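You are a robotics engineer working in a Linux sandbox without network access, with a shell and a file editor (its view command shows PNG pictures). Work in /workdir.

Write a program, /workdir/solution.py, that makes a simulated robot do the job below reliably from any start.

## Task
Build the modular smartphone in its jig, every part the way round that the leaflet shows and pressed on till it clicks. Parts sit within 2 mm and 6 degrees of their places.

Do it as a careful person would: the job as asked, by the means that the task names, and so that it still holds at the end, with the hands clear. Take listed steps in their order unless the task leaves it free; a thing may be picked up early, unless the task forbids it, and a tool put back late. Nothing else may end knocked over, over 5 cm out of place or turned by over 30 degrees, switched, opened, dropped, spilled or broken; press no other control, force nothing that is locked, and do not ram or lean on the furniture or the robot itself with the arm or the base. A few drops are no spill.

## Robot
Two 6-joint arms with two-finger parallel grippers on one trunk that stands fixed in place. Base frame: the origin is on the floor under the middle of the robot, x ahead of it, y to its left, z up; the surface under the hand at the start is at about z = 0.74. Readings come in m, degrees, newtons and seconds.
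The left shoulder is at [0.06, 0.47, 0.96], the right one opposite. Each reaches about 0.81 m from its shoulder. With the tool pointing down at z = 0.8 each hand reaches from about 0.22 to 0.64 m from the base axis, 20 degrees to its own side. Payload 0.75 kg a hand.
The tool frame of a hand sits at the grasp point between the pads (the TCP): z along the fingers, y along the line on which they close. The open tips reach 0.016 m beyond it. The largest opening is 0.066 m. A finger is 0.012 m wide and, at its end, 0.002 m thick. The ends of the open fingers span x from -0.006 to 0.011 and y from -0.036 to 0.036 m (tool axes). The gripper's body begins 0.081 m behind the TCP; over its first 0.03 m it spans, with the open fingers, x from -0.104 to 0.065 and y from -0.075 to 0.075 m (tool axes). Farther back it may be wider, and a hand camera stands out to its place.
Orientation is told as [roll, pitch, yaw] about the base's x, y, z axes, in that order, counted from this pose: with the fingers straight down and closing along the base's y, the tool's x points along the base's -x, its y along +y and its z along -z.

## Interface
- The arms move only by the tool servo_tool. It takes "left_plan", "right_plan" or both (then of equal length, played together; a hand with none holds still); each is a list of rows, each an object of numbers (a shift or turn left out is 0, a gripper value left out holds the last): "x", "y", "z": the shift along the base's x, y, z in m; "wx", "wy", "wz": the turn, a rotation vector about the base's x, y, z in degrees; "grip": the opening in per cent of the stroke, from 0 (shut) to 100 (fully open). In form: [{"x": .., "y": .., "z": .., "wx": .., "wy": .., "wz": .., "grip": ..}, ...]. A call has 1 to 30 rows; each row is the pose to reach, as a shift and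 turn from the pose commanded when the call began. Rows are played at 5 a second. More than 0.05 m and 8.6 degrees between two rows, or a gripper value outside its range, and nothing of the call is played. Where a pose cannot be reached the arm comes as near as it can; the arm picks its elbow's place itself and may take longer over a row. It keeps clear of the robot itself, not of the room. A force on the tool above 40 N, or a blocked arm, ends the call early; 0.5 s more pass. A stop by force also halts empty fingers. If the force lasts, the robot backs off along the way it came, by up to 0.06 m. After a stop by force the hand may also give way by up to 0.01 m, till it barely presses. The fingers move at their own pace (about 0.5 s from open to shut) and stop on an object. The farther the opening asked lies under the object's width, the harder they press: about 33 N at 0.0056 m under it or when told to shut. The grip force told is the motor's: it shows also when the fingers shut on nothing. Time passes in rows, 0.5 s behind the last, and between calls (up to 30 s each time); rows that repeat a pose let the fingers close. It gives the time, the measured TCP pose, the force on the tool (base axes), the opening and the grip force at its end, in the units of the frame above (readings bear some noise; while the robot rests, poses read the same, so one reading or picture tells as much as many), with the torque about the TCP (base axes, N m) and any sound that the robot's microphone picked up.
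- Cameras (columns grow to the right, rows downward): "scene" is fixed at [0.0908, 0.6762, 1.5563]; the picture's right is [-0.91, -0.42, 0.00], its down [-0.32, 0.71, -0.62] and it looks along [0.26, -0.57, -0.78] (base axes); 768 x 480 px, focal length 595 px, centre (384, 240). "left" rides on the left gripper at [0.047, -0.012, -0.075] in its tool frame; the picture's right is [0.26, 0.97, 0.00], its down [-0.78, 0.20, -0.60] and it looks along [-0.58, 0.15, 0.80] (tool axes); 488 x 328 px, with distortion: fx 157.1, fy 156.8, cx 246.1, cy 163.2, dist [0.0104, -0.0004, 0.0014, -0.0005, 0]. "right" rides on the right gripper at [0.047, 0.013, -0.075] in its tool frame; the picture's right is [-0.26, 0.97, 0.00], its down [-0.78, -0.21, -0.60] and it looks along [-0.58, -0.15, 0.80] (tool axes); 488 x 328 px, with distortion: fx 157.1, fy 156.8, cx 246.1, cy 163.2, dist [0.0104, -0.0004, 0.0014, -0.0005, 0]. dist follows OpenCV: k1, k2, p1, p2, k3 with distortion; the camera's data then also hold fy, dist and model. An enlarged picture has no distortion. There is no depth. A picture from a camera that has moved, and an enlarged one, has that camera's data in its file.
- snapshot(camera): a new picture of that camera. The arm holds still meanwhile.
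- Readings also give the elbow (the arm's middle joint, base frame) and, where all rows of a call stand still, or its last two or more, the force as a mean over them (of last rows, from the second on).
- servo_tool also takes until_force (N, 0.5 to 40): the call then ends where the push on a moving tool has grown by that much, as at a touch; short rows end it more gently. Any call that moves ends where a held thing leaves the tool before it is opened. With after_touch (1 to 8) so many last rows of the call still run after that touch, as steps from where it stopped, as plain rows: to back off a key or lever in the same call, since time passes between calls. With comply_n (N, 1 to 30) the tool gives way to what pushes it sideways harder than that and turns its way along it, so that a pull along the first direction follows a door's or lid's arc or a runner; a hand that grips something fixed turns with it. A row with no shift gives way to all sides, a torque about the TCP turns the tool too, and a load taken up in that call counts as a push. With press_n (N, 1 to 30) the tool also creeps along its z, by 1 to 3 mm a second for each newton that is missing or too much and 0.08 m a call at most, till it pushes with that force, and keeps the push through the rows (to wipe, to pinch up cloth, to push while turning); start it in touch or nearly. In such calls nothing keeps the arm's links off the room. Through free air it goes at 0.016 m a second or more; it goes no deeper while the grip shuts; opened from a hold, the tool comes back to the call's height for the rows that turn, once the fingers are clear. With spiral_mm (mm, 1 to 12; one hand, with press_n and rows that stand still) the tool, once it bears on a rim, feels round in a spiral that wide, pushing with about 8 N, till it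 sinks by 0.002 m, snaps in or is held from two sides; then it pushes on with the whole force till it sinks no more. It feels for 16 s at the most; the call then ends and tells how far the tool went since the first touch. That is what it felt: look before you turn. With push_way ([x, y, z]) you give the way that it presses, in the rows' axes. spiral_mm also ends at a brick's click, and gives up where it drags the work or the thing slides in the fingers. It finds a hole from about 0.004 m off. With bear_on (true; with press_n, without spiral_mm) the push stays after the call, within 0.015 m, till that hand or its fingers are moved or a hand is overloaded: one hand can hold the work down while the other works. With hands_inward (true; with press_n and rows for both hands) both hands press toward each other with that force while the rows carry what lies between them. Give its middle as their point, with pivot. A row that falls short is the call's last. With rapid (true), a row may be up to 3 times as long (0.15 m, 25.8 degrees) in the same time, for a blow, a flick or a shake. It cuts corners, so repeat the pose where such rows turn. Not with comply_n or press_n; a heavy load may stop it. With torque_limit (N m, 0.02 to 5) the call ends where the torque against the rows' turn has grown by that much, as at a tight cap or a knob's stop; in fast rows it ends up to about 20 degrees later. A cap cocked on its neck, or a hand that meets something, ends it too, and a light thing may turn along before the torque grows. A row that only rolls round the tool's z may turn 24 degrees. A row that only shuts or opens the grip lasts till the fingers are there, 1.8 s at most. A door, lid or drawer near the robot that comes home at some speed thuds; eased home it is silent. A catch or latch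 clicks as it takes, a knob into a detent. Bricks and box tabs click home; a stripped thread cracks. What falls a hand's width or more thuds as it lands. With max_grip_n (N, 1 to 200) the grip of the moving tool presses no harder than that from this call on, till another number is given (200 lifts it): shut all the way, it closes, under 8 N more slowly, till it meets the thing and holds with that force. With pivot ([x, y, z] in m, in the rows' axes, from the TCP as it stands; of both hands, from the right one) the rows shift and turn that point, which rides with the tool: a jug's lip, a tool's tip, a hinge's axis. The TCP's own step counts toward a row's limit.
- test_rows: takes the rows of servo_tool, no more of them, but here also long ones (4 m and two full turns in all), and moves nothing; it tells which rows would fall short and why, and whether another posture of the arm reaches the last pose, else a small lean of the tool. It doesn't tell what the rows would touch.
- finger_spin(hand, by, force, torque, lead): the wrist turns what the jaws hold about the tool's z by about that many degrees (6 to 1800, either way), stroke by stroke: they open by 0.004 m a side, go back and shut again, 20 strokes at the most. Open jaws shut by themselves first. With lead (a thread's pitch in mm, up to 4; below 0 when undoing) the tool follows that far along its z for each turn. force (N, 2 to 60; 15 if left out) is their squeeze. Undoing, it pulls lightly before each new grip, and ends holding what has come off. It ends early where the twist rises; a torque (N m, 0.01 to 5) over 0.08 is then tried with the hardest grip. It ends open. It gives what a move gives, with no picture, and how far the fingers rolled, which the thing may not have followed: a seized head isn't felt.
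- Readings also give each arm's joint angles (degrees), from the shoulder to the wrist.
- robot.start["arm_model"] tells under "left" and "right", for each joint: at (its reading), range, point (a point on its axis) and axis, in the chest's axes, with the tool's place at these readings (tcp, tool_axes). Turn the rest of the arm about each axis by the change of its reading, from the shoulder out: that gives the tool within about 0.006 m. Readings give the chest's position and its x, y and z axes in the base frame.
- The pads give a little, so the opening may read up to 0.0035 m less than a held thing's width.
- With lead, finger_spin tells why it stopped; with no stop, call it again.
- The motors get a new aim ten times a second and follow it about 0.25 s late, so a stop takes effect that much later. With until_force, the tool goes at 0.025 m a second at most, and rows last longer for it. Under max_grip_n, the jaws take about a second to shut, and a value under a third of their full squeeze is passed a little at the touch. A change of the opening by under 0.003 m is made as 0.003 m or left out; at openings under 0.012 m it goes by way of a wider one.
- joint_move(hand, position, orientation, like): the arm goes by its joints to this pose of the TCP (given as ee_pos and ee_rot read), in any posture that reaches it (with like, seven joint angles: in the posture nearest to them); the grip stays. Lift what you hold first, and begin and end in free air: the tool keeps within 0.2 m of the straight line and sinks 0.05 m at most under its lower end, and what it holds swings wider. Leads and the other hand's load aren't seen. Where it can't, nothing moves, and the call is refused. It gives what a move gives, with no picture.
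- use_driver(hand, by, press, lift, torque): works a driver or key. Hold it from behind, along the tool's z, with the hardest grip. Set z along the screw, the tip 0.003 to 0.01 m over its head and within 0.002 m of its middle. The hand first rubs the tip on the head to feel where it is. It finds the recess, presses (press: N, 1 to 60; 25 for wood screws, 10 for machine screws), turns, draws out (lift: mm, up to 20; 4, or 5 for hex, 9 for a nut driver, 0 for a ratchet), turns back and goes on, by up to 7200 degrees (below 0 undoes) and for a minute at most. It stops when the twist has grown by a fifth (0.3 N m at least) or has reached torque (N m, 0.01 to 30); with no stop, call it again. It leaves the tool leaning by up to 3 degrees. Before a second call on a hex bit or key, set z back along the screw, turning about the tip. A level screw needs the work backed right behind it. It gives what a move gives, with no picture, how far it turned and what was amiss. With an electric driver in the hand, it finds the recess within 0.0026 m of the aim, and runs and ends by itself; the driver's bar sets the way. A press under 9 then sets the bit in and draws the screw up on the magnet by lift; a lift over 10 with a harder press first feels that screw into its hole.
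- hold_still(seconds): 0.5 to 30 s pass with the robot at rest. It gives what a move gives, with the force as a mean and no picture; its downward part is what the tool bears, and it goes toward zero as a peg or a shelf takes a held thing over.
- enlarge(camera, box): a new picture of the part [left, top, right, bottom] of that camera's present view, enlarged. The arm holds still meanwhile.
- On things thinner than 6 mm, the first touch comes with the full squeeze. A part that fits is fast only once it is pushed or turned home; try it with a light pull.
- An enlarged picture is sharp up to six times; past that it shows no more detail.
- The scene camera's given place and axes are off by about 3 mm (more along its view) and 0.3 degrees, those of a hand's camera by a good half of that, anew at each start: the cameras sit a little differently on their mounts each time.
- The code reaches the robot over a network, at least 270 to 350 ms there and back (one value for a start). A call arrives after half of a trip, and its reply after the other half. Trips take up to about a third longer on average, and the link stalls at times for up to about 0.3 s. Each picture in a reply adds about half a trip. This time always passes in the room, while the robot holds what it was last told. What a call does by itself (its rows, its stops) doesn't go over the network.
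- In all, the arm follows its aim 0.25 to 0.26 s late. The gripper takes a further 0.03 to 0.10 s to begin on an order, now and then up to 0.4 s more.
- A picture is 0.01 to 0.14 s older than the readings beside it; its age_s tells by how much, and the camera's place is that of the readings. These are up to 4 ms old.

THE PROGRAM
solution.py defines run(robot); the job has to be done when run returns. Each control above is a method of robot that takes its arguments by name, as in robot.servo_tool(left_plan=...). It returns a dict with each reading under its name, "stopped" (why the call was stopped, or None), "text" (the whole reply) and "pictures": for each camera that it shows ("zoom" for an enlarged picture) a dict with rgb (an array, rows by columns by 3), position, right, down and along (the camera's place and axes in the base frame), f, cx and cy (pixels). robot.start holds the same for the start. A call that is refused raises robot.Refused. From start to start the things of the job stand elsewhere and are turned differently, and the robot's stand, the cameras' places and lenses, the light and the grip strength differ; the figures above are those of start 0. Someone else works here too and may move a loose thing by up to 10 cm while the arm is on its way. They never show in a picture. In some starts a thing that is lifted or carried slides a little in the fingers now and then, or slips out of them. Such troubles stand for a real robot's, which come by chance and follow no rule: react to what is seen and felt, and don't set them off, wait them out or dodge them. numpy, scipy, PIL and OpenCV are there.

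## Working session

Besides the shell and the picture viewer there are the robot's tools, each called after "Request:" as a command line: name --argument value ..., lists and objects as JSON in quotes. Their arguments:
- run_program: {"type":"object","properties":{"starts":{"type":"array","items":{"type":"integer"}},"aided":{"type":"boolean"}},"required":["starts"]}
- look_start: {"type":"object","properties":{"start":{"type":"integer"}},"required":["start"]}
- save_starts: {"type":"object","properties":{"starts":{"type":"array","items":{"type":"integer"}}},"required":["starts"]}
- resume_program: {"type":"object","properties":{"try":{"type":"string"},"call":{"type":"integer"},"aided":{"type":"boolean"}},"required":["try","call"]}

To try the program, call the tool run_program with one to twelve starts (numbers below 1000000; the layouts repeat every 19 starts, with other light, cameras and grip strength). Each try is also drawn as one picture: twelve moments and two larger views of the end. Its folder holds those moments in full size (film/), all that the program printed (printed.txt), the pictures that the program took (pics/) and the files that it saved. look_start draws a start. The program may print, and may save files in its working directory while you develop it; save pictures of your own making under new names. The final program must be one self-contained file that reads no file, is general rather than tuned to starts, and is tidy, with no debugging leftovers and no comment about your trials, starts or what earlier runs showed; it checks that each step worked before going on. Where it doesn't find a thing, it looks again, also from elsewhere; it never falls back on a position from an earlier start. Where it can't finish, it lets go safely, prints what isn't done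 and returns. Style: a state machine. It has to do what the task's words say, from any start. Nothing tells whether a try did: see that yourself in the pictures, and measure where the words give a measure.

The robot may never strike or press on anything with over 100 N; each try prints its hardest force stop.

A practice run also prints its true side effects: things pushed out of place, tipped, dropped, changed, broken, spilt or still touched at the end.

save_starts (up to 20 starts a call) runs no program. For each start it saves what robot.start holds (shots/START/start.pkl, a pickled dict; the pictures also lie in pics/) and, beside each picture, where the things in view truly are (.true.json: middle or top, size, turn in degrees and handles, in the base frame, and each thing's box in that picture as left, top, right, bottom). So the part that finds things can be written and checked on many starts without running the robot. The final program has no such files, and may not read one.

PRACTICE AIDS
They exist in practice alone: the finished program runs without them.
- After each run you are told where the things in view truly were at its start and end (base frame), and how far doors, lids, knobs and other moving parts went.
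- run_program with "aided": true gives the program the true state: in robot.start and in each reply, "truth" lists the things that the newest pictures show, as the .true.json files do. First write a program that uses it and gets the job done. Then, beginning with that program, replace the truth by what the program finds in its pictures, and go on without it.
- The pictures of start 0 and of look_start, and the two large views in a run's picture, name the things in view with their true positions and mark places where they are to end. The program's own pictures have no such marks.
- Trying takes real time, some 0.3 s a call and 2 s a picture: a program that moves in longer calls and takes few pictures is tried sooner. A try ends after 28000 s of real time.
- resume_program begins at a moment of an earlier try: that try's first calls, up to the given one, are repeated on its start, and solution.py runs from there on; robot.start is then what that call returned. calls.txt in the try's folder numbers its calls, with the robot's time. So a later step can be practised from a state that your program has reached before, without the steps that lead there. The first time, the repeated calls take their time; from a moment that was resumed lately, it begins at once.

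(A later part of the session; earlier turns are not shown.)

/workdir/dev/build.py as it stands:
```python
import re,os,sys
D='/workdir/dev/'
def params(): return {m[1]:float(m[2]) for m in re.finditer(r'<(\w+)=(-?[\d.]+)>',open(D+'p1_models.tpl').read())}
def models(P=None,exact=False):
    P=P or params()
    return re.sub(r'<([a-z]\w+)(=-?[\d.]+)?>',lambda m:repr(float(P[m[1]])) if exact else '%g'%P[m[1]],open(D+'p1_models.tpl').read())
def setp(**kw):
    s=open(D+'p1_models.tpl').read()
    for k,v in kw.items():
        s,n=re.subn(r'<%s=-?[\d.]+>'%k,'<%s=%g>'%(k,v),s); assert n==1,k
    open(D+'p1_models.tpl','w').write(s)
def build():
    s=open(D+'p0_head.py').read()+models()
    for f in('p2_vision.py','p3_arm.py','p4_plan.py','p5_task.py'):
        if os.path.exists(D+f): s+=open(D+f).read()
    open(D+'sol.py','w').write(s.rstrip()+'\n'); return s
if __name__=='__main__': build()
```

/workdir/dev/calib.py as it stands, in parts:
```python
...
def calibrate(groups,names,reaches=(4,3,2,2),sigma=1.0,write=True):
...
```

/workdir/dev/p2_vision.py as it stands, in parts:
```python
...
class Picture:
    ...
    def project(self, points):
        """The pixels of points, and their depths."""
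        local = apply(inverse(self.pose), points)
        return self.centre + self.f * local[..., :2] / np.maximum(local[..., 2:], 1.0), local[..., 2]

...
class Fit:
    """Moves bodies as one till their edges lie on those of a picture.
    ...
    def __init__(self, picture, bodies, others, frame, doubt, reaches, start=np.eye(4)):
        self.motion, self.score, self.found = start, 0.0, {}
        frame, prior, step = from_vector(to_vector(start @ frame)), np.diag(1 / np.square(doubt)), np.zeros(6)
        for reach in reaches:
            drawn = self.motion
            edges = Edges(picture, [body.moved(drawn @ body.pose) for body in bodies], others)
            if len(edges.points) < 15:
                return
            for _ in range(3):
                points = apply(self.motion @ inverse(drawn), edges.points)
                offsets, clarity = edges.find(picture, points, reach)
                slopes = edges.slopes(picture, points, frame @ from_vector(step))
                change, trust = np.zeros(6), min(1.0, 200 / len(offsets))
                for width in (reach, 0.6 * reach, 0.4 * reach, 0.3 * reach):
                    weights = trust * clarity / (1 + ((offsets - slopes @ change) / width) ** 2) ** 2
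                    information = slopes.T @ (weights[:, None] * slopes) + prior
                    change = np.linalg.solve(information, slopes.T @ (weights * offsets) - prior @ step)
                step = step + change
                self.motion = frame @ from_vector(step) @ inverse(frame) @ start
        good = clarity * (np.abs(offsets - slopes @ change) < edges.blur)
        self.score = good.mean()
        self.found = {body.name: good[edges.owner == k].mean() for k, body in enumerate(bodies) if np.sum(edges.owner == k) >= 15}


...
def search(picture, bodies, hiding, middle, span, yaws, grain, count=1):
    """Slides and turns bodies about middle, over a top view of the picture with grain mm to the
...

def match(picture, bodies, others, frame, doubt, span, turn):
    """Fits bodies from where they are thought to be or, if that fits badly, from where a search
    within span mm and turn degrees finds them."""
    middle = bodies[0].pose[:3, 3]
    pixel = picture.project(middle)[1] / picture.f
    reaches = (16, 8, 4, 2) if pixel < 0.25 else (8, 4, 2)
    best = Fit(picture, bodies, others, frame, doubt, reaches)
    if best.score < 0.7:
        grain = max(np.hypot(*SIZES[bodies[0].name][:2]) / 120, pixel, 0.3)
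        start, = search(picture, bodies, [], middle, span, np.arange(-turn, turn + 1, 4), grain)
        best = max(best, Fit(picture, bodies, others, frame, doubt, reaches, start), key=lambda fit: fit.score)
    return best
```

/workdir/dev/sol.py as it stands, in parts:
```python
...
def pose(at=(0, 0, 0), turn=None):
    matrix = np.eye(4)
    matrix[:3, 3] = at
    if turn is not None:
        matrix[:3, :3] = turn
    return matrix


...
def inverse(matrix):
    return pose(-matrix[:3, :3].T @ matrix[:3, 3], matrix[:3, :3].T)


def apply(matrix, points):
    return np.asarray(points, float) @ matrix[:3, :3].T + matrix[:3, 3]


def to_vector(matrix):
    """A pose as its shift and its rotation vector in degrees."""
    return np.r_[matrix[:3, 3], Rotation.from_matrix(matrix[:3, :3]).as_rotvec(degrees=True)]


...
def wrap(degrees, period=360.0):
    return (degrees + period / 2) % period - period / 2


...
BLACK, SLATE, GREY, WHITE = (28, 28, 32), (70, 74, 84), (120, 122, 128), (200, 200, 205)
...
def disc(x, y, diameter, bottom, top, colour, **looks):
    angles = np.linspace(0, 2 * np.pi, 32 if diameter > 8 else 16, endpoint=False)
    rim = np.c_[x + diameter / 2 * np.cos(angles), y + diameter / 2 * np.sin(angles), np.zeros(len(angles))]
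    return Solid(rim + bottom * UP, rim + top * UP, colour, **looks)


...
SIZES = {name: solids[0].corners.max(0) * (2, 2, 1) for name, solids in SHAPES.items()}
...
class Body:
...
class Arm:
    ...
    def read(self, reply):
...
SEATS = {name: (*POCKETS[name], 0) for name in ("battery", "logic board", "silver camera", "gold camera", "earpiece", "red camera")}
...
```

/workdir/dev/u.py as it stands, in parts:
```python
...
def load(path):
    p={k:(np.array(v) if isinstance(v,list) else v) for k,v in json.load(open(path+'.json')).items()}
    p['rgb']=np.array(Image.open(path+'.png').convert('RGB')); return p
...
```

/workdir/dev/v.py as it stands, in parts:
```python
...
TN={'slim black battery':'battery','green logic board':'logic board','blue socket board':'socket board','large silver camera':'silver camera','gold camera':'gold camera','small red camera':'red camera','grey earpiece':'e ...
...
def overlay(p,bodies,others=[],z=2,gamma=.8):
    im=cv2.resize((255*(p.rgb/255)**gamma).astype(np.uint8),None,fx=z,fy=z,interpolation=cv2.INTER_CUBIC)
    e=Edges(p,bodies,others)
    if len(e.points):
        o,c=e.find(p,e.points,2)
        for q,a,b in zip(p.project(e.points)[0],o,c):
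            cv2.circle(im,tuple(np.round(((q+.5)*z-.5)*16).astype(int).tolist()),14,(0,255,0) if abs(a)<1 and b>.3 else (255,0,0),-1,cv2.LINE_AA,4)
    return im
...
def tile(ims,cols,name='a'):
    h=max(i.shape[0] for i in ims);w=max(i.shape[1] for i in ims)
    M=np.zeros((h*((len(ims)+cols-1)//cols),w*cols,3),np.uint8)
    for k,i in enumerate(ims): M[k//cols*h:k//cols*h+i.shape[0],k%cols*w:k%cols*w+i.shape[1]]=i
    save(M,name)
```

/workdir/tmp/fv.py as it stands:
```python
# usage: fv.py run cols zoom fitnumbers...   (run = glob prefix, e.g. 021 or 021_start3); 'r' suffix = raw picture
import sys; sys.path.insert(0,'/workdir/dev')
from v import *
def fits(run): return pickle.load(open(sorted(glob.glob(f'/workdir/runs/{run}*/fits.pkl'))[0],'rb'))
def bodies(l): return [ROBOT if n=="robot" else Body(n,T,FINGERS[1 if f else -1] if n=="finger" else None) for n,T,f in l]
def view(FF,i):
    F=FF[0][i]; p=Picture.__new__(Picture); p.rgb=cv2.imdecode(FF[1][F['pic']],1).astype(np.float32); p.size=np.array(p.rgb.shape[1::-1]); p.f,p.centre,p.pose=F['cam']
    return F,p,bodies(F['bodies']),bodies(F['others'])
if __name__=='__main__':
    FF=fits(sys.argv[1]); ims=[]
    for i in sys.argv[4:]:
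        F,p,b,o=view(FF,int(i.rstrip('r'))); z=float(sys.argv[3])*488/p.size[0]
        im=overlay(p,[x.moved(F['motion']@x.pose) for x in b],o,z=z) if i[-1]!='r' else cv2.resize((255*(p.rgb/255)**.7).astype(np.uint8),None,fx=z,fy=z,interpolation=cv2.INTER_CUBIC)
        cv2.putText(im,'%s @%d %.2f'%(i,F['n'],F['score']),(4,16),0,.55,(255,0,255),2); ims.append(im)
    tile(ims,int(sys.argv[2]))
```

```bash
cd /workdir; sed -n '/finger/,$p' runs/023_start3/log.txt | sed 's/  */ /g' | cut -c1-130
```

```text
 fit#52 @9 finger 1.00 [ 1.03 -0.16 1.39 -0.01 0. 0.05]
 fit#53 @10 jig 0.93 [ 0.79 5.05 2.28 -0.71 3.76 0.92]
 L travel @11 (1) [ 1.21 1.86 -0.17 -0.11 -0.27 0.01] Fz 0.4 open 66.0
 fit#54 @12 jig 0.94 [-0.58 -0.99 -0.25 0.3 0.05 -0.06]
 L travel @13 (1) [-0.14 0.42 1.19 -0.12 0.19 0.24] Fz 1.0 open 66.0
 R travel @15 (2) [ 1.48 -2.23 1.98 0.17 0.09 -0.05] Fz -0.5 open 66.0
 fit#55 @16 finger 1.00 [-2.06 0.58 1.37 0.03 0. -0.06]
 fit#56 @17 jig 0.39 [ 0.33 19.16 2.67 -4.56 2.48 -6.96]
 fit#57 @17 jig 0.95 [-0.13 2.9 7.11 4.32 3.28 -5.02]
 R travel @18 (1) [ 0.12 3. -2.59 0.49 -0.13 0.16] Fz -0.3 open 66.0
 fit#58 @19 jig 0.95 [-0.47 -0.39 -0.78 0.34 -0.35 0.07]
== plan ['battery'] @19 t=65
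 route right tilt 0 width 56.0 cost 3.5 [397.52 -22.78 752. ] from [ 299.91 -276.5 740.12] yaw -71 tilt 0
== pick ['battery'] @19 t=65
 R travel @20 (1) [-4.49 -2.47 -4.3 -0.59 0. 0.16] Fz -1.8 open 66.0
 fit#59 @21 battery 1.00 [-1.92 -1.41 -1.32 -0.72 -0.44 0.05]
 R settle @24 (3) [ 0.12 -0.69 0.76 -0.08 0.52 -0.16] Fz -1.1 open 66.0
 fit#60 @25 battery 0.87 [ 0.16 0.47 -0.18 0.18 -0.49 0.02]
 R settle @29 (4) [-1.09 -0.07 -0.09 -0.21 0.69 -1.04] Fz -0.5 open 66.0
 R grip @30 (1) [ 298.02 -274.69 741.1 ] Fz -0.1 open 54.9
 fit#61 @32 battery 0.82 [ 0.01 0.38 -0.42 -0.27 0. -0.08]
== set_down ['battery'] @32 t=94
 R travel @33 (1) [-1.84 1.82 0.56 -0. 0.26 -0.06] Fz -0.3 open 54.9
 fit#62 @34 right board 0.91 [-1.78 3.04 -0.9 -0.28 -0.15 -0.11]
 fit#63 @35 battery 0.96 [ 0.25 0.03 -0.34 -0.74 0.05 0.03]
 R settle @37 (2) [-0.57 -1.7 -0.13 -0.3 0.46 -0. ] Fz -0.6 open 54.9
 fit#64 @38 right board 0.91 [-0.3 -0.04 0.14 0. -0.33 0.02]
 fit#65 @39 battery 0.97 [-0.05 0.01 0.01 0.07 0.08 0.01]
 R land @40 (1) [-0.61 0.12 -0.8 -0.07 0.11 -0.06] Fz -1.4 open 54.9
 fit#66 @41 right board 0.95 [-0.51 0.03 0.11 0. -0.52 0.03]
 fit#67 @42 battery 0.98 [ 0.06 -0.01 -0.08 -0.09 0.42 0.04]
== release ['battery'] @42 t=110
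 R grip @43 (1) [397.54 -22.68 753.62] Fz -0.6 open 59.9
== inspect ['battery'] @44 t=116
 R travel @45 (1) [ 1.66 1.96 0.92 0.38 -0.33 -0.05] Fz -0.1 open 59.9
 fit#68 @46 right board 0.93 [ 1.38 0.88 0.09 0.04 0.5 -0.05]
 fit#69 @47 battery 0.94 [-0.27 0.41 -0.91 0.11 -0.98 0.12]
 in seat [161.85 -25.75 -6.73 -0.05 -0.48 94.26]
== plan ['battery'] @47 t=118
 route left tilt 8 width 56.0 cost 0.7 seat from [397.12 -22.39 750.27] yaw 4 tilt 0
== pick ['battery'] @47 t=118
 R travel @48 (1) [ 0.92 1.43 1.75 0.01 -0.09 -0.06] Fz 0.5 open 59.9
 L travel @49 (1) [ 0.33 3.59 -4.06 0.43 0.08 -0.3 ] Fz -0.6 open 66.0
 fit#70 @50 right board 0.95 [-3.22 3.76 -0.29 -0.18 -0.4 0.07]
 fit#71 @51 battery 0.85 [-0.19 -0.22 0.48 0.07 0.29 -0.05]
 L settle @53 (2) [-1.05 0.44 -1.51 0.09 0.39 -0.01] Fz -0.7 open 66.0
 fit#72 @54 battery 0.85 [-0.06 -0.54 0.12 0.19 -0.5 0.02]
 L settle @63 (9) [ 0.01 0.42 -0.69 0.48 -0.06 -0.04] Fz -0.1 open 66.0
 L grip @64 (1) [397.22 -23.65 753.29] Fz -0.1 open 54.9
 fit#73 @66 battery 0.81 [-0.53 -0.09 -0.43 -0.14 -0.19 0.09]
== set_down ['battery'] @66 t=162
 L travel @67 (1) [-0.1 -0.99 0.19 0.03 -0.16 -0. ] Fz -1.3 open 54.9
 fit#74 @68 jig 0.93 [ 1.74 -2.37 -0.24 0.32 0.02 -0.09]
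 fit#75 @69 battery 0.92 [-0.59 0.31 0.8 -0.03 -0.28 -0.04]
 L settle @71 (2) [ 0.01 -0.43 1.57 0.35 0.53 0.23] Fz -0.3 open 54.9
 fit#76 @72 jig 0.95 [-0.13 -0.17 0.04 -0. -0.05 0.05]
 fit#77 @73 battery 0.79 [ 0.4 -0.19 -0.44 0.07 0.01 0.18]
 L land @74 (1) [ 0.21 -0.18 -0.57 0.33 0.41 0.03] Fz -0.2 open 54.9
 fit#78 @75 jig 0.90 [ 0.12 -0.34 0.16 0.07 0.24 -0.02]
 fit#79 @76 battery 0.90 [ 0.07 -0.17 -0.66 0.62 -0.05 0.15]
== release ['battery'] @76 t=179
 L grip @77 (1) [422.93 139.44 759.95] Fz -0.0 open 59.9
== inspect ['battery'] @78 t=184
 L travel @79 (1) [ 1.63 -1.24 0.16 -0.38 -0.4 0. ] Fz -0.4 open 59.9
 fit#80 @80 jig 0.93 [ 0.24 -0.09 -0.06 -0.06 0.12 0.02]
 fit#81 @81 battery 0.79 [ 0.04 0.45 -1. 2.36 0.99 -0.38]
 in seat [ 0.07 0.55 0.12 2.24 0.62 -0.38]
== press ['battery'] @81 t=186
 L travel @82 (1) [0.46 3.87 0.56 0.18 0.23 0.24] Fz 0.0 open 0.0
 fit#82 @83 jig 0.96 [-0.63 -0.44 0.02 0.13 0.13 -0.11]
 L settle @85 (2) [ 1.31 -0.78 -0.74 -0.26 -0.52 -0.35] Fz 0.0 open 0.0
 L land @86 (1) [ 0.21 0.03 0.16 0.08 -0.14 -0.36] Fz -0.6 open 0.0
 !! 88 None ['heard: snap']
 L press @89 (3) [425.92 137.87 763.15] Fz -0.3 open 0.0
== inspect ['battery'] @90 t=208
 L travel @91 (1) [ 1.84 -1.71 0.63 -0.03 -0.11 0.06] Fz -1.3 open 35.0
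 fit#83 @92 jig 0.92 [ 0.57 -0.28 0.13 -0.2 -0.12 -0.03]
 fit#84 @93 battery 0.81 [-0.04 0.12 -0.66 1.31 1.02 0.01]
 in seat [ 0.02 0.7 -0.53 3.55 1.63 -0.36]
== advance ['battery'] @93 t=209
== plan ['logic board'] @93 t=209
 route left tilt 0 width 40.0 cost 0.3 seat from [445.69 373.91 752. ] yaw -75 tilt 0
== pick ['logic board'] @93 t=209
 L travel @94 (1) [-5.52 -0.86 -0.28 0.11 0.53 -0.01] Fz -0.8 open 49.0
 fit#85 @95 left board 0.85 [-3.44 0.46 -1.95 0.25 0.04 -0.17]
 fit#86 @96 logic board 0.85 [-0.07 -0.17 -0.13 0.02 0.25 -0.04]
 L settle @97 (1) [ 1.27 0.07 -0.48 0.07 0.23 -0.44] Fz -0.5 open 49.0
 fit#87 @98 logic board 0.86 [-0.08 -0.12 0.24 -0.04 0.18 -0.04]
 L settle @103 (5) [ 0.74 -0.34 0.07 -0.28 0.22 0.15] Fz -0.8 open 49.0
 L grip @104 (1) [446.59 373.99 753.13] Fz -0.2 open 38.9
 fit#88 @106 logic board 0.88 [-0.04 1.26 -0.13 -0.29 -0.21 0.05]
== set_down ['logic board'] @106 t=236
 L travel @107 (1) [-0.22 2.56 0.45 0.23 0.1 -0.08] Fz -0.3 open 38.9
 fit#89 @108 jig 0.91 [ 0.99 -1.04 2.6 0.35 0.72 0.11]
 fit#90 @109 logic board 0.87 [ 0.04 0. -0.08 -0.04 0.53 -0.05]
 L settle @111 (2) [-0.31 0.38 0.17 0.43 0.24 -0.04] Fz -0.1 open 38.9
 fit#91 @112 jig 0.88 [-0.22 0.03 -0.15 0.21 0.03 0.04]
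 fit#92 @113 logic board 0.85 [-0.01 -0. 0.02 -0.01 -0.26 0.02]
 L land @114 (1) [-0.33 -0.12 -0.14 -0.17 0.32 0.06] Fz 0.1 open 38.9
 fit#93 @115 jig 0.87 [-0.12 0.47 -0.17 0.1 -0.03 -0. ]
 fit#94 @116 logic board 0.87 [-0.03 -0. 0.03 -0.08 -0.42 -0.01]
== release ['logic board'] @116 t=252
 L grip @117 (1) [413.54 183.44 759.58] Fz -0.4 open 43.9
== inspect ['logic board'] @118 t=257
 L travel @119 (1) [ 0.9 -1.02 0.79 -0.28 -0.12 0.15] Fz -0.2 open 43.9
 fit#95 @120 jig 0.86 [ 1.05 -0.68 0.08 -0.3 -0.03 0. ]
 fit#96 @121 logic board 0.89 [-0. 0.11 -0.46 1.27 -0.42 -0.15]
 in seat [ 0.63 -0.1 0.74 1. -1.11 -0.07]
== press ['logic board'] @121 t=259
 L travel @122 (1) [-1.97 -0.57 0.15 -0.01 0.14 -0.61] Fz -1.7 open 0.0
 fit#97 @123 jig 0.90 [-0.54 0.91 0.06 0.05 -0.43 0.01]
 L settle @124 (1) [ 0.17 0.22 -0.67 0.55 0.28 0.06] Fz -0.9 open 0.0
 L land @125 (1) [0.3 0.1 0.59 0.58 0.37 0.24] Fz 1.2 open 0.0
 !! 128 None ['heard: snap']
 L press @129 (4) [414.63 184.91 761.22] Fz -0.4 open 0.0
== inspect ['logic board'] @130 t=282
 L travel @131 (1) [ 0.54 -0.04 0.89 0.11 -0.07 -0.05] Fz -1.0 open 35.0
 fit#98 @132 jig 0.94 [ 0.01 0.26 -0.85 -0.17 -0.41 0.01]
 fit#99 @133 logic board 0.89 [-0.65 -0.13 -0.46 -1.23 0.84 -0.29]
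 in seat [-0.01 -0.23 0.27 -0.23 -0.26 -0.36]
== advance ['logic board'] @133 t=284
== plan ['silver camera'] @133 t=284
 route left tilt 0 width 15.0 cost 0.3 seat from [319.59 -11.86 752. ] yaw -86 tilt 0
== pick ['silver camera'] @133 t=284
 L travel @134 (1) [1.94 2.26 1.3 0.2 0.1 0.27] Fz 0.3 open 24.1
 fit#100 @135 right board 0.93 [-0.54 2.12 0.67 -1.01 -0.1 0. ]
 fit#101 @136 silver camera 0.84 [-0.07 -0.04 0.15 -1.06 -0.56 -0.06]
 L settle @137 (1) [-1.41 -1.53 -1.26 0.03 0.1 0.04] Fz 0.0 open 24.1
 fit#102 @138 silver camera 0.81 [ 0.48 -0.11 0.2 -0.41 0.03 0.04]
 L settle @143 (5) [ 0.65 0.24 0.25 0.03 -0.59 0.03] Fz -0.1 open 24.1
 L grip @144 (1) [319.15 -10.88 754.54] Fz -0.2 open 14.0
 fit#103 @146 silver camera 0.87 [ 0.83 1.47 -0.39 -0.12 -0.25 0.06]
== set_down ['silver camera'] @146 t=309
 L travel @147 (1) [-1.49 0.01 -1.22 0.07 0.27 -0.05] Fz -0.4 open 14.0
 fit#104 @148 jig 0.86 [-0.28 -2.22 -0.59 0.64 0.35 0.17]
 fit#105 @149 silver camera 0.98 [ 0.16 -0.04 -0.28 0.06 0.32 0.22]
 L settle @151 (2) [ 0.34 0.19 -0.87 0.13 -0.24 -0.18] Fz 1.0 open 14.0
 fit#106 @152 jig 0.83 [ 0.14 0.48 -0.08 0.06 -0.05 -0.15]
 fit#107 @153 silver camera 1.00 [-0.2 0.01 0.25 0.27 -0.85 -0.06]
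 L land @154 (1) [ 0.61 -0.58 2.24 -0.04 -0.15 -0.14] Fz 0.3 open 14.0
 fit#108 @155 jig 0.84 [ 0.17 -0.32 0.56 0.37 -0.4 -0.27]
 fit#109 @156 silver camera 1.00 [-0.08 0.01 0.12 0.24 -0.21 -0.09]
== release ['silver camera'] @156 t=325
 L grip @157 (1) [447.02 200.9 761.28] Fz -0.0 open 19.0
== inspect ['silver camera'] @158 t=331
 L travel @159 (1) [ 0.54 -0.1 1.03 -0.17 -0.21 -0.05] Fz 0.3 open 35.0
 fit#110 @160 jig 0.85 [ 0.78 -0.27 -0.55 0.17 0.23 0.08]
 fit#111 @161 silver camera 0.99 [-0.85 -0.59 -1.67 -0.43 1.91 0.57]
 in seat [-0.54 -0.08 1.09 -0.47 1.27 0.79]
== press ['silver camera'] @161 t=333
 L travel @162 (1) [-1.9 2.99 0.06 0.23 0.33 0.33] Fz -0.1 open 0.0
 fit#112 @163 jig 0.82 [-0.61 0.07 0.63 -0.06 -0.18 -0.05]
 L settle @165 (2) [ 1.63 -1.25 1.12 -0.34 0.28 0.65] Fz -0.6 open 0.0
 L land @166 (1) [ 1.92 -1.39 0.14 -0.01 0.67 0.64] Fz -1.6 open 0.0
 L land @168 (1) [ 0.09 -0.71 0.16 -0.2 0.56 0.62] Fz -0.4 open 0.0
 !! 169 None ['heard: snap']
 L press @170 (2) [446.12 200.33 763.37] Fz -0.9 open 0.0
== inspect ['silver camera'] @171 t=358
 L travel @172 (1) [-0.11 -0.04 0.59 -0.05 0.03 -0.05] Fz -1.4 open 35.0
 fit#113 @173 jig 0.81 [ 0.54 -0.01 -0.47 -0.22 0.32 0.27]
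 fit#114 @174 silver camera 0.99 [ 0.66 -0.17 -0.82 -1.1 -1.67 -1.16]
 in seat [ 0.11 -0.25 0.25 -1.58 -0.41 -0.36]
== advance ['silver camera'] @174 t=359
== plan ['gold camera'] @174 t=359
 route left tilt 0 width 12.0 cost 0.3 seat from [367.42 415.13 752. ] yaw -75 tilt 0
== pick ['gold camera'] @174 t=359
 L travel @175 (1) [ 0.66 -2.11 1.49 0.07 -0.08 -0.36] Fz 0.1 open 21.1
 fit#115 @176 left board 0.88 [-2.29 1.66 -1.78 -0.22 -0.1 -0.22]
 fit#116 @177 gold camera 0.90 [ 0.03 0.06 -0.32 -1.09 -0.28 0.13]
 L settle @178 (1) [ 0.46 -0.23 -0.34 0.03 0.54 0.37] Fz -0.9 open 21.1
 fit#117 @179 gold camera 0.89 [-0.37 -0.08 -0. -0.3 0.63 0.08]
 L settle @181 (2) [ 0.76 0.62 -0.08 -0.19 0.11 0.22] Fz -1.2 open 21.1
 L grip @182 (1) [367.03 416.14 753.06] Fz 0.0 open 10.8
 fit#118 @184 gold camera 0.93 [ 1.69 0.86 -0.9 0.43 -0.2 -0.1 ]
== set_down ['gold camera'] @184 t=380
 L travel @185 (1) [-4.94 2.65 -1.38 0.44 0.44 -0.24] Fz -1.5 open 10.8
 fit#119 @186 jig 0.84 [ 0.91 -1.31 0.77 0.11 0.06 0.21]
 fit#120 @187 gold camera 0.96 [ 0.23 -0.07 -0.46 0.26 0.1 0.3 ]
 L settle @190 (3) [-0.45 0.53 -0.27 0.31 0.39 -0.5 ] Fz -1.1 open 10.8
 fit#121 @191 jig 0.84 [-0.04 -0.16 0.28 0.04 -0.06 -0.05]
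 fit#122 @192 gold camera 0.97 [ 0.04 -0.03 -0.13 0.12 -0.04 0.11]
 L land @193 (1) [-0.01 -0.43 0.75 0.01 0.33 -0.29] Fz -0.7 open 10.8
 fit#123 @194 jig 0.86 [ 0.53 -0.34 -0.02 0.06 -0.31 -0.07]
 fit#124 @195 gold camera 0.95 [ 0.01 -0.06 -0.12 0.4 -0.44 0.17]
== release ['gold camera'] @195 t=398
 L grip @196 (1) [447.32 181.7 759.34] Fz -0.5 open 15.9
== inspect ['gold camera'] @197 t=404
 L travel @198 (1) [ 0.85 -0.76 -0.05 -0.18 -0.21 0.05] Fz -0.7 open 34.8
 fit#125 @199 jig 0.83 [ 0.88 0.44 -0.38 -0.41 0.15 0.05]
 fit#126 @200 gold camera 0.92 [-0.16 0.41 -0.26 -0.72 0.59 0.33]
 in seat [-0.02 -0.14 1.84 -0.92 0.14 -0.06]
== press ['gold camera'] @200 t=406
 L travel @201 (1) [ 0.09 -0.28 -1.2 0.07 0.08 -0.22] Fz -1.8 open 0.0
 fit#127 @202 jig 0.84 [-0.88 -0.05 0.27 0.19 0.02 0.03]
 L settle @203 (1) [-0.13 -0.37 0.55 -0.02 0.47 -0.16] Fz -0.4 open 0.0
 L land @204 (1) [-0.51 0.5 0.9 0.29 0.63 -0.19] Fz -0.8 open 0.0
 !! 206 None ['heard: snap']
 L press @207 (3) [444.86 182.39 763.51] Fz -0.4 open 0.0
== inspect ['gold camera'] @208 t=426
 L travel @209 (1) [ 0.35 0.01 0.72 -0.03 -0.1 -0.05] Fz -1.2 open 35.0
 fit#128 @210 jig 0.85 [-0.08 -0.41 -0.07 -0.03 -0.29 0.04]
 fit#129 @211 gold camera 0.99 [-0.09 0.11 -1.72 -0.35 0.49 0.83]
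 in seat [-0.11 -0.05 0.12 -1.27 0.64 0.77]
== advance ['gold camera'] @211 t=428
== plan ['earpiece'] @211 t=428
 route left tilt 0 width 16.0 cost 0.3 seat from [378.06 355.86 752. ] yaw -75 tilt 0
== pick ['earpiece'] @211 t=428
 L travel @212 (1) [-1.71 -0.84 -0.08 0.02 0.55 0.11] Fz -0.8 open 25.0
 fit#130 @213 left board 0.92 [-1.59 0.65 -0.75 0.6 -0.29 -0.27]
 fit#131 @214 earpiece 0.98 [ 0.05 -0.11 -0.18 0.11 1.11 0.13]
 L settle @216 (2) [-0.83 0.62 -0.03 0.04 0.91 0.24] Fz -1.2 open 25.0
 fit#132 @217 earpiece 0.96 [-0.14 -0.48 -0.02 0.21 0.51 0.21]
 L settle @220 (3) [-0.3 0. 0.23 -0. 0.38 0.13] Fz -1.0 open 25.0
 L grip @221 (1) [377.3 355.72 753.75] Fz -0.1 open 14.8
 fit#133 @223 earpiece 0.93 [-0.51 0.19 -0.03 -1.63 0.69 -0.69]
== set_down ['earpiece'] @223 t=452
 L travel @224 (1) [-1.89 0.45 0.99 0.22 0.21 -0. ] Fz 0.2 open 14.8
 fit#134 @225 jig 0.89 [-0.08 -0.63 0.57 -0.2 -0.3 0.18]
 fit#135 @226 earpiece 0.65 [ 0.32 -0.12 -0.77 0.58 -0.74 0.54]
 fit#136 @226 earpiece 0.61 [ 0.41 -0.04 0.29 -0.06 -23.35 0.77]
 L settle @227 (1) [ 1.14 -0.7 -1.17 0.08 0.13 -0.22] Fz -0.2 open 14.8
 fit#137 @228 jig 0.91 [-0.12 0.04 0.31 0.06 0.02 0.09]
 fit#138 @229 earpiece 0.77 [-0.05 0.02 0.24 0.06 0.33 -0.38]
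 L land @230 (1) [ 2.08 -1.11 0.54 -0.07 -0.4 0. ] Fz -0.1 open 14.8
 L land @232 (1) [ 0.03 -0.55 -0.1 0.35 -0.01 -0.38] Fz -1.2 open 14.8
 fit#139 @233 jig 0.86 [-0.22 -0.1 0.14 -0.18 0.03 -0.03]
 fit#140 @234 earpiece 0.65 [ -2.48 1.82 -0.11 0.5 -16. 0.35]
 fit#141 @234 earpiece 0.56 [ 2.4 -0.04 -0.53 -0.17 9.07 -0.14]
 L land @236 (1) [ 1.79 -0.86 0.51 -0.17 -0.52 -0.28] Fz -0.9 open 14.8
 L land @238 (1) [-0.14 -0.05 0.52 0.05 0.03 0.01] Fz 0.0 open 14.8
 fit#142 @239 jig 0.77 [ 0.84 -0.38 -0.47 -0.16 -0.07 -0.15]
 fit#143 @240 earpiece 0.44 [ 0.49 -0.1 0.63 0.18 15.68 0.04]
 fit#144 @240 earpiece 0.37 [ 3.76 -1.73 1.33 -0.88 2.19 -0.31]
 TROUBLE the part isn't seen in the fingers
== recover ['earpiece'] @240 t=482
```

```bash
cd /workdir && python tmp/fv.py 023 4 1 133r 135r 138r 140r 133 135 138 140 143r 143 81 84
```

```text
(no output)
```

View /workdir/tmp/a.png

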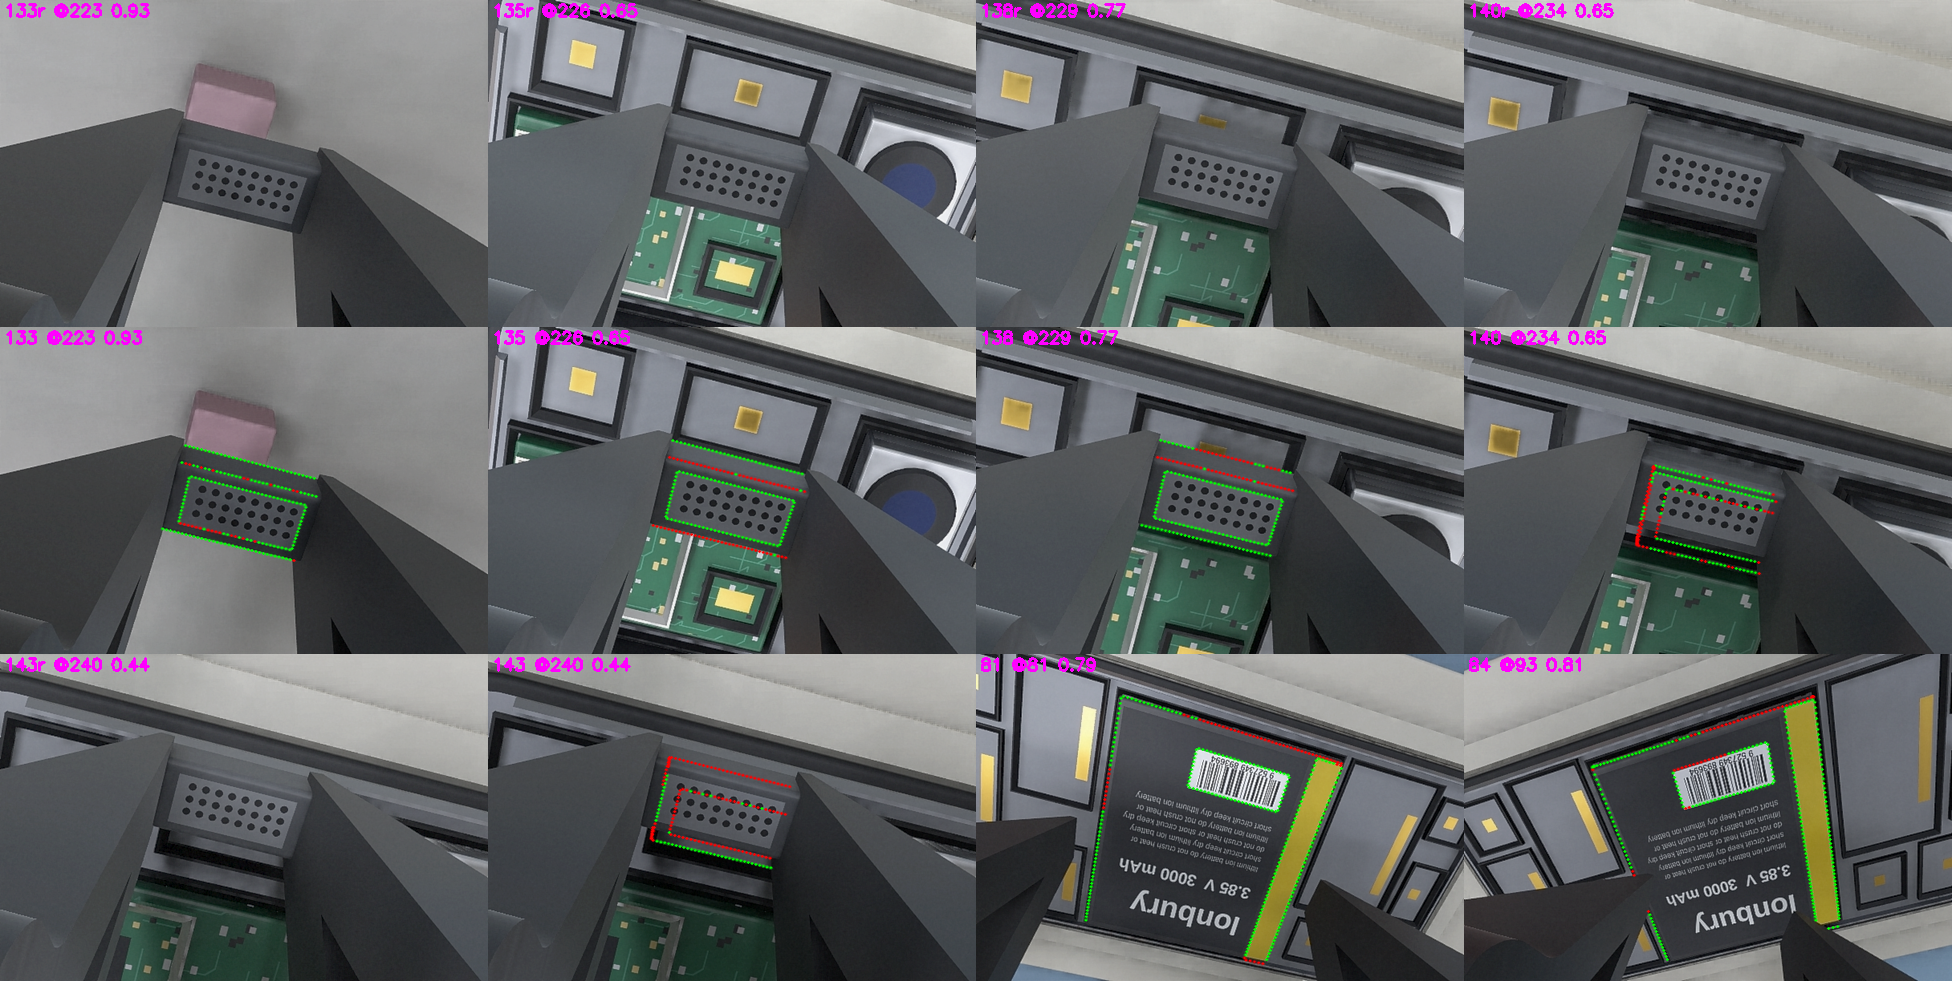

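```bash
cd /workdir && cat > tmp/tt.py <<'EOF'
# tt.py run [name...]: changes of the truth over the calls, in the seat's axes
import sys; sys.path.insert(0,'dev')
from v import *
d=sorted(glob.glob(f'runs/{sys.argv[1]}*'))[0]; st,log=pickle.load(open(d+'/log.pkl','rb'))
J=pickle.load(open('tmp/layouts.pkl','rb'))[int(d.split('start')[-1])%19]['jig']; last={}
for n,name,k,r in log:
    for t in r.get('truth') or []:
        if t['name'] not in TN or TN[t['name']]=='jig': continue
        m=TN[t['name']]
        if sys.argv[2:] and not any(a in m for a in sys.argv[2:]): continue
        v=np.r_[apply(inverse(J@pose(SEATS[m])),1e3*np.array(t['centre']))[:2],1e3*np.array(t['foot_top_z'])-757,wrap(t['yaw']+90)]
        if m not in last or np.abs(v-last[m]).max()>.05: print(n,m,v,{a:b for a,b in t.items() if a not in('name','centre','foot_top_z','yaw','box','size','handles')} if m not in last else '')
        last[m]=v
EOF
python tmp/tt.py 023 battery logic silver gold; python - <<'EOF'
import pickle
st,log=pickle.load(open('/workdir/runs/023_start3/log.pkl','rb'))
print([t for t in log[-2][3]['truth'] if 'frame' in t['name'] or 'gold' in t['name']])
EOF
```

```text
1 battery [ 415. -123.  -17.  -12.   19.] {'tilt': 0}
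1 logic board [-190.   32.   -5.    0.   15.] {'tilt': 0}
1 silver camera [ 211. -126.   -5.    2.    4.] {'tilt': 0}
1 gold camera [-234.  -79.   -5.    1.   15.] {'tilt': 0}
30 battery [ 415. -123.  -17.  -11.   19.] 
31 battery [ 415. -122.   -5.    1.   19.] 
33 battery [162. -26.  21.  28.  94.] 
36 battery [162. -24.   1.   7.  94.] 
37 battery [162. -27.   4.   9.  94.] 
38 battery [162. -27.   4.  10.  94.] 
40 battery [160. -27.  -5.   1.  94.] 
43 battery [160. -27.  -5.   0.  94.] 
64 battery [160. -27.  -5.   1.  94.] 
65 battery [159. -27.   3.   9.  94.] 
66 battery [158. -28.   3.   9.  94.] 
67 battery [-1. -2. 26. 32.  0.] 
70 battery [-1. -2. 11. 19.  0.] 
71 battery [ 1.  0. 11. 18.  0.] 
72 battery [ 1.  0. 12. 19.  0.] 
74 battery [0. 0. 2. 9. 0.] 
76 battery [1. 0. 2. 9. 0.] 
77 battery [1. 0. 2. 8. 0.] 
86 battery [0. 0. 2. 8. 0.] 
87 battery [1. 0. 2. 8. 0.] 
88 battery [0. 0. 1. 7. 0.] 
100 logic board [-190.   34.   -5.    0.   15.] 
104 logic board [-191.   33.   -5.    0.   15.] 
105 logic board [-190.   33.    7.   12.   15.] 
107 logic board [-3.  0. 23. 28.  0.] 
110 logic board [ 2.  3.  9. 14.  0.] 
111 logic board [ 0.  1.  9. 15.  0.] 
112 logic board [ 0.  0.  9. 15.  0.] 
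113 logic board [ 0.  1.  9. 15.  0.] 
114 logic board [1. 0. 2. 8. 0.] 
117 logic board [1. 0. 2. 7. 0.] 
125 logic board [0. 0. 2. 7. 0.] 
127 logic board [0. 0. 1. 7. 0.] 
128 logic board [0. 0. 1. 6. 0.] 
144 silver camera [ 210. -127.   -5.    2.    4.] 
145 silver camera [ 210. -127.    8.   15.    4.] 
147 silver camera [-2. -2. 24. 31.  0.] 
148 silver camera [-2. -1. 24. 31.  0.] 
150 silver camera [ 0.  0. 10. 18.  1.] 
151 silver camera [ 0.  0.  7. 15.  0.] 
154 logic board [ 0.  0.  1.  6. -1.] 
154 silver camera [ 1.  1.  3. 11.  0.] 
157 silver camera [0. 0. 2. 9. 0.] 
166 silver camera [1. 0. 2. 9. 0.] 
168 logic board [0. 0. 1. 6. 0.] 
168 silver camera [0. 0. 2. 9. 0.] 
169 silver camera [0. 0. 1. 8. 0.] 
182 gold camera [-235.  -80.   -5.    2.   15.] 
183 gold camera [-234.  -80.    6.   12.   15.] 
184 gold camera [-235.  -81.    6.   12.   15.] 
185 gold camera [-4. -6. 23. 29. -1.] 
186 gold camera [-4. -6. 23. 30. -1.] 
187 gold camera [-3. -6. 23. 30. -1.] 
188 gold camera [ 3.  3. 11. 17.  0.] 
189 gold camera [ 1.  2. 10. 16.  0.] 
190 gold camera [ 0. -1.  8. 15.  0.] 
191 gold camera [ 0.  0.  8. 15.  0.] 
193 gold camera [0. 0. 2. 9. 0.] 
194 gold camera [1. 0. 2. 9. 0.] 
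195 gold camera [0. 0. 2. 9. 0.] 
204 gold camera [0. 0. 2. 9. 1.] 
206 gold camera [0. 0. 1. 8. 1.] 
231 logic board [ 0.  0.  1.  6. -1.] 
231 gold camera [0. 0. 1. 8. 0.] 
232 logic board [0. 0. 1. 6. 0.] 
232 gold camera [0. 0. 1. 8. 1.] 
[{'name': 'gold camera', 'centre': [0.445, 0.182, 0.761], 'size': [0.012, 0.012, 0.006], 'yaw': -89.0, 'tilt': 0, 'foot_top_z': [0.758, 0.765]}, {'name': 'smartphone frame', 'centre': [0.423, 0.14, 0.757], 'size': [0.152, 0.072, 0.006], 'yaw': -90.0, 'tilt': 0, 'foot_top_z': [0.754, 0.76]}]
```

```bash
cd /workdir && python - <<'EOF'
import sys; sys.path.insert(0,'dev')
import build
build.setp(floorh=18)
s=open('dev/p1_models.tpl').read()
s=s.replace("<earh> + 0.1, (135, 142, 155))],","<earh> + 0.1, (135, 142, 155)),\n                 *[disc(<eadx=1.5> * x, <eady=1.5> * y, <eadd=0.9>, <earh>, <earh> + 0.15, BLACK) for x in (-1, 0, 1) for y in np.arange(-3.5, 4)]],")
open('dev/p1_models.tpl','w').write(s)
s=open('dev/p2_vision.py').read()
s=s.replace("min(1.0, 200 / len(offsets))","min(1.0, 50 / len(offsets))")
old=s[s.index("def match("):]
new='''def match(picture, bodies, others, frame, doubt, span, turn):
    """Fits bodies near where they are thought to be. A fit that reaches farther, or starts from where a
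    search within span mm and turn degrees finds them, is taken only if it is clearly better."""
    best, wide = (Fit(picture, bodies, others, frame, doubt, reaches) for reaches in ((4, 3, 2), (16, 8, 4, 2)))
    if wide.score > best.score + 0.04:
        best = wide
    if best.score < 0.7:
        middle = bodies[0].pose[:3, 3]
        grain = max(np.hypot(*SIZES[bodies[0].name][:2]) / 120, picture.project(middle)[1] / picture.f, 0.3)
        start, = search(picture, bodies, [], middle, span, np.arange(-turn, turn + 1, 4), grain)
        found = Fit(picture, bodies, others, frame, doubt, (12, 6, 3, 2), start)
        if found.score > best.score + 0.08:
            best = found
    return best
'''
open('dev/p2_vision.py','w').write(s.replace(old,new))
EOF
cat > tmp/c10.py <<'EOF'
import sys; sys.path.insert(0,'/workdir/dev'); sys.path.insert(0,'/workdir/tmp')
from fv import *
from calib import calibrate
FF=fits('023'); G=[]
for i in (131,132,133,138):
    F,p,b,o=view(FF,i)
    G.append(dict(views=[(p,[(x.name,x.pose) for x in b],o)],frame=b[0].pose,doubt=(2,2,.7,.5,.5,2),M=F['motion']))
S=calibrate(G,'eadx eady eadd earl earw earh'.split(),(4,3,2,2),write=True,sigma=.3)
print([round(g['score'],2) for g in G])
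ims=[]
for g in G:
    p,b,o=g['views'][0]; ims.append(overlay(p,[Body(k,g['M']@T,S[k]) for k,T in b],o,z=2)[150:550,250:750])
tile(ims,4)
EOF
python tmp/c10.py
cat > tmp/t5.py <<'EOF'
import sys; sys.path.insert(0,'/workdir/dev'); sys.path.insert(0,'/workdir/tmp')
from fv import *
FF=fits('023')
for i in list(range(59,125,3))+list(range(125,141)):
    F,p,b,o=view(FF,i); t=time.time()
    f=match(p,b,o,F['frame'],F['doubt'],8,8); fr=F['frame']
    print(i,b[0].name[:8],'%.2f>%.2f'%(F['score'],f.score),to_vector(inverse(fr)@F['motion']@fr),to_vector(inverse(fr)@f.motion@fr),'%.1fs'%(time.time()-t))
EOF
python tmp/t5.py
```

```text
reach 4 score 0.758 min 0.684
reach 3 score 0.769 min 0.671
reach 2 score 0.758 min 0.655
reach 2 score 0.754 min 0.651
eadx 1.5>1.55(0.02), eady 1.5>1.49(0.01), eadd 0.9>0.81(0.02), earl 5.56>5.73(0.02), earw 12.59>12.68(0.03), earh 4.33>4.24(0.05)
[np.float64(0.82), np.float64(0.8), np.float64(0.74), np.float64(0.65)]
59 battery 1.00>1.00 [-1.92 -1.41 -1.32 -0.72 -0.44  0.05] [-1.92 -1.41 -1.32 -0.73 -0.44  0.06] 0.1s
62 right bo 0.91>0.91 [-1.78  3.04 -0.9  -0.28 -0.15 -0.11] [-1.76  3.04 -0.85 -0.21 -0.12 -0.08] 0.1s
65 battery 0.97>0.99 [-0.05  0.01  0.01  0.07  0.08  0.01] [ 0.    0.01 -0.04 -0.03  0.08  0.01] 0.1s
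68 right bo 0.93>0.92 [ 1.38  0.88  0.09  0.04  0.5  -0.05] [ 1.3   0.88  0.1   0.03  0.42 -0.07] 0.1s
71 battery 0.85>0.85 [-0.19 -0.22  0.48  0.07  0.29 -0.05] [-0.19 -0.22  0.48  0.08  0.28 -0.05] 0.1s
74 jig 0.93>0.93 [ 1.74 -2.37 -0.24  0.32  0.02 -0.09] [ 1.73 -2.31 -0.22  0.26  0.01 -0.09] 0.5s
77 battery 0.79>0.80 [ 0.4  -0.19 -0.44  0.07  0.01  0.18] [ 0.35 -0.14 -0.27 -0.01 -0.22  0.17] 0.1s
80 jig 0.93>0.93 [ 0.24 -0.09 -0.06 -0.06  0.12  0.02] [ 0.23 -0.1  -0.06 -0.05  0.09  0.03] 0.5s
83 jig 0.92>0.93 [ 0.57 -0.28  0.13 -0.2  -0.12 -0.03] [ 0.58 -0.3   0.12 -0.17 -0.09 -0.02] 0.5s
86 logic bo 0.85>0.86 [-0.07 -0.17 -0.13  0.02  0.25 -0.04] [-0.07 -0.18 -0.1  -0.    0.09 -0.05] 0.1s
89 jig 0.91>0.92 [ 0.99 -1.04  2.6   0.35  0.72  0.11] [ 0.84 -0.99  2.41  0.12  0.37  0.1 ] 0.3s
92 logic bo 0.85>0.85 [-0.01 -0.    0.02 -0.01 -0.26  0.02] [-0.01 -0.    0.01 -0.01 -0.24  0.02] 0.2s
95 jig 0.86>0.86 [ 1.05 -0.68  0.08 -0.3  -0.03  0.  ] [ 1.05 -0.72  0.1  -0.21 -0.    0.01] 0.4s
98 jig 0.94>0.93 [ 0.01  0.26 -0.85 -0.17 -0.41  0.01] [ 0.06  0.24 -0.81 -0.15 -0.31  0.02] 0.5s
101 silver c 0.84>0.84 [-0.07 -0.04  0.15 -1.06 -0.56 -0.06] [-0.1   0.08  0.01 -0.33 -0.36 -0.02] 0.1s
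104 jig 0.86>0.85 [-0.28 -2.22 -0.59  0.64  0.35  0.17] [-0.34 -2.12 -0.58  0.39  0.21  0.11] 0.4s
107 silver c 1.00>1.00 [-0.2   0.01  0.25  0.27 -0.85 -0.06] [-0.12 -0.01  0.13  0.27 -0.58 -0.07] 0.1s
110 jig 0.85>0.84 [ 0.78 -0.27 -0.55  0.17  0.23  0.08] [ 0.71 -0.26 -0.46  0.12  0.02  0.03] 0.4s
113 jig 0.81>0.80 [ 0.54 -0.01 -0.47 -0.22  0.32  0.27] [ 0.48 -0.03 -0.39 -0.17  0.2   0.27] 0.5s
116 gold cam 0.90>0.89 [ 0.03  0.06 -0.32 -1.09 -0.28  0.13] [ 0.05  0.05 -0.09 -0.46 -0.06  0.27] 0.1s
119 jig 0.84>0.84 [ 0.91 -1.31  0.77  0.11  0.06  0.21] [ 0.9  -1.3   0.76  0.1   0.04  0.2 ] 0.6s
122 gold cam 0.97>0.97 [ 0.04 -0.03 -0.13  0.12 -0.04  0.11] [ 0.03 -0.01 -0.09  0.   -0.03  0.04] 0.1s
125 jig 0.83>0.84 [ 0.88  0.44 -0.38 -0.41  0.15  0.05] [ 0.86  0.41 -0.34 -0.33  0.08  0.04] 0.5s
126 gold cam 0.92>0.93 [-0.16  0.41 -0.26 -0.72  0.59  0.33] [-0.16  0.39 -0.2  -0.76  0.7   0.34] 0.1s
127 jig 0.84>0.84 [-0.88 -0.05  0.27  0.19  0.02  0.03] [-0.88 -0.04  0.25  0.17  0.    0.02] 0.6s
128 jig 0.85>0.85 [-0.08 -0.41 -0.07 -0.03 -0.29  0.04] [-0.02 -0.43 -0.1  -0.   -0.17  0.04] 0.6s
129 gold cam 0.99>0.97 [-0.09  0.11 -1.72 -0.35  0.49  0.83] [-0.12 -0.08 -1.12 -0.27  0.22  0.86] 0.1s
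130 left boa 0.92>0.92 [-1.59  0.65 -0.75  0.6  -0.29 -0.27] [-1.54  0.75 -0.68  0.49 -0.27 -0.27] 0.1s
131 earpiece 0.98>0.81 [ 0.05 -0.11 -0.18  0.11  1.11  0.13] [ 0.04 -0.11 -0.1  -0.03  0.12  0.18] 0.1s
132 earpiece 0.96>0.80 [-0.14 -0.48 -0.02  0.21  0.51  0.21] [-0.12 -0.47 -0.07 -0.1   0.41  0.18] 0.1s
133 earpiece 0.93>0.77 [-0.51  0.19 -0.03 -1.63  0.69 -0.69] [-0.5   0.14 -0.08 -0.22  1.66 -0.13] 0.1s
134 jig 0.89>0.90 [-0.08 -0.63  0.57 -0.2  -0.3   0.18] [ 0.01 -0.66  0.65 -0.1  -0.14  0.14] 0.3s
135 earpiece 0.65>0.61 [ 0.32 -0.12 -0.77  0.58 -0.74  0.54] [ 0.03 -0.02 -0.11  0.2   1.03 -0.01] 0.2s
136 earpiece 0.61>0.61 [  0.41  -0.04   0.29  -0.06 -23.35   0.77] [ 0.03 -0.02 -0.11  0.2   1.03 -0.01] 0.2s
137 jig 0.91>0.91 [-0.12  0.04  0.31  0.06  0.02  0.09] [-0.12  0.04  0.32  0.04  0.01  0.09] 0.4s
138 earpiece 0.77>0.65 [-0.05  0.02  0.24  0.06  0.33 -0.38] [-0.03  0.01  0.19  0.47  1.72 -0.24] 0.2s
139 jig 0.86>0.86 [-0.22 -0.1   0.14 -0.18  0.03 -0.03] [-0.23 -0.1   0.15 -0.13  0.02 -0.02] 0.3s
140 earpiece 0.65>0.64 [ -2.48   1.82  -0.11   0.5  -16.     0.35] [-0.01  0.02 -0.02  0.08 -1.94  0.47] 0.2s
```

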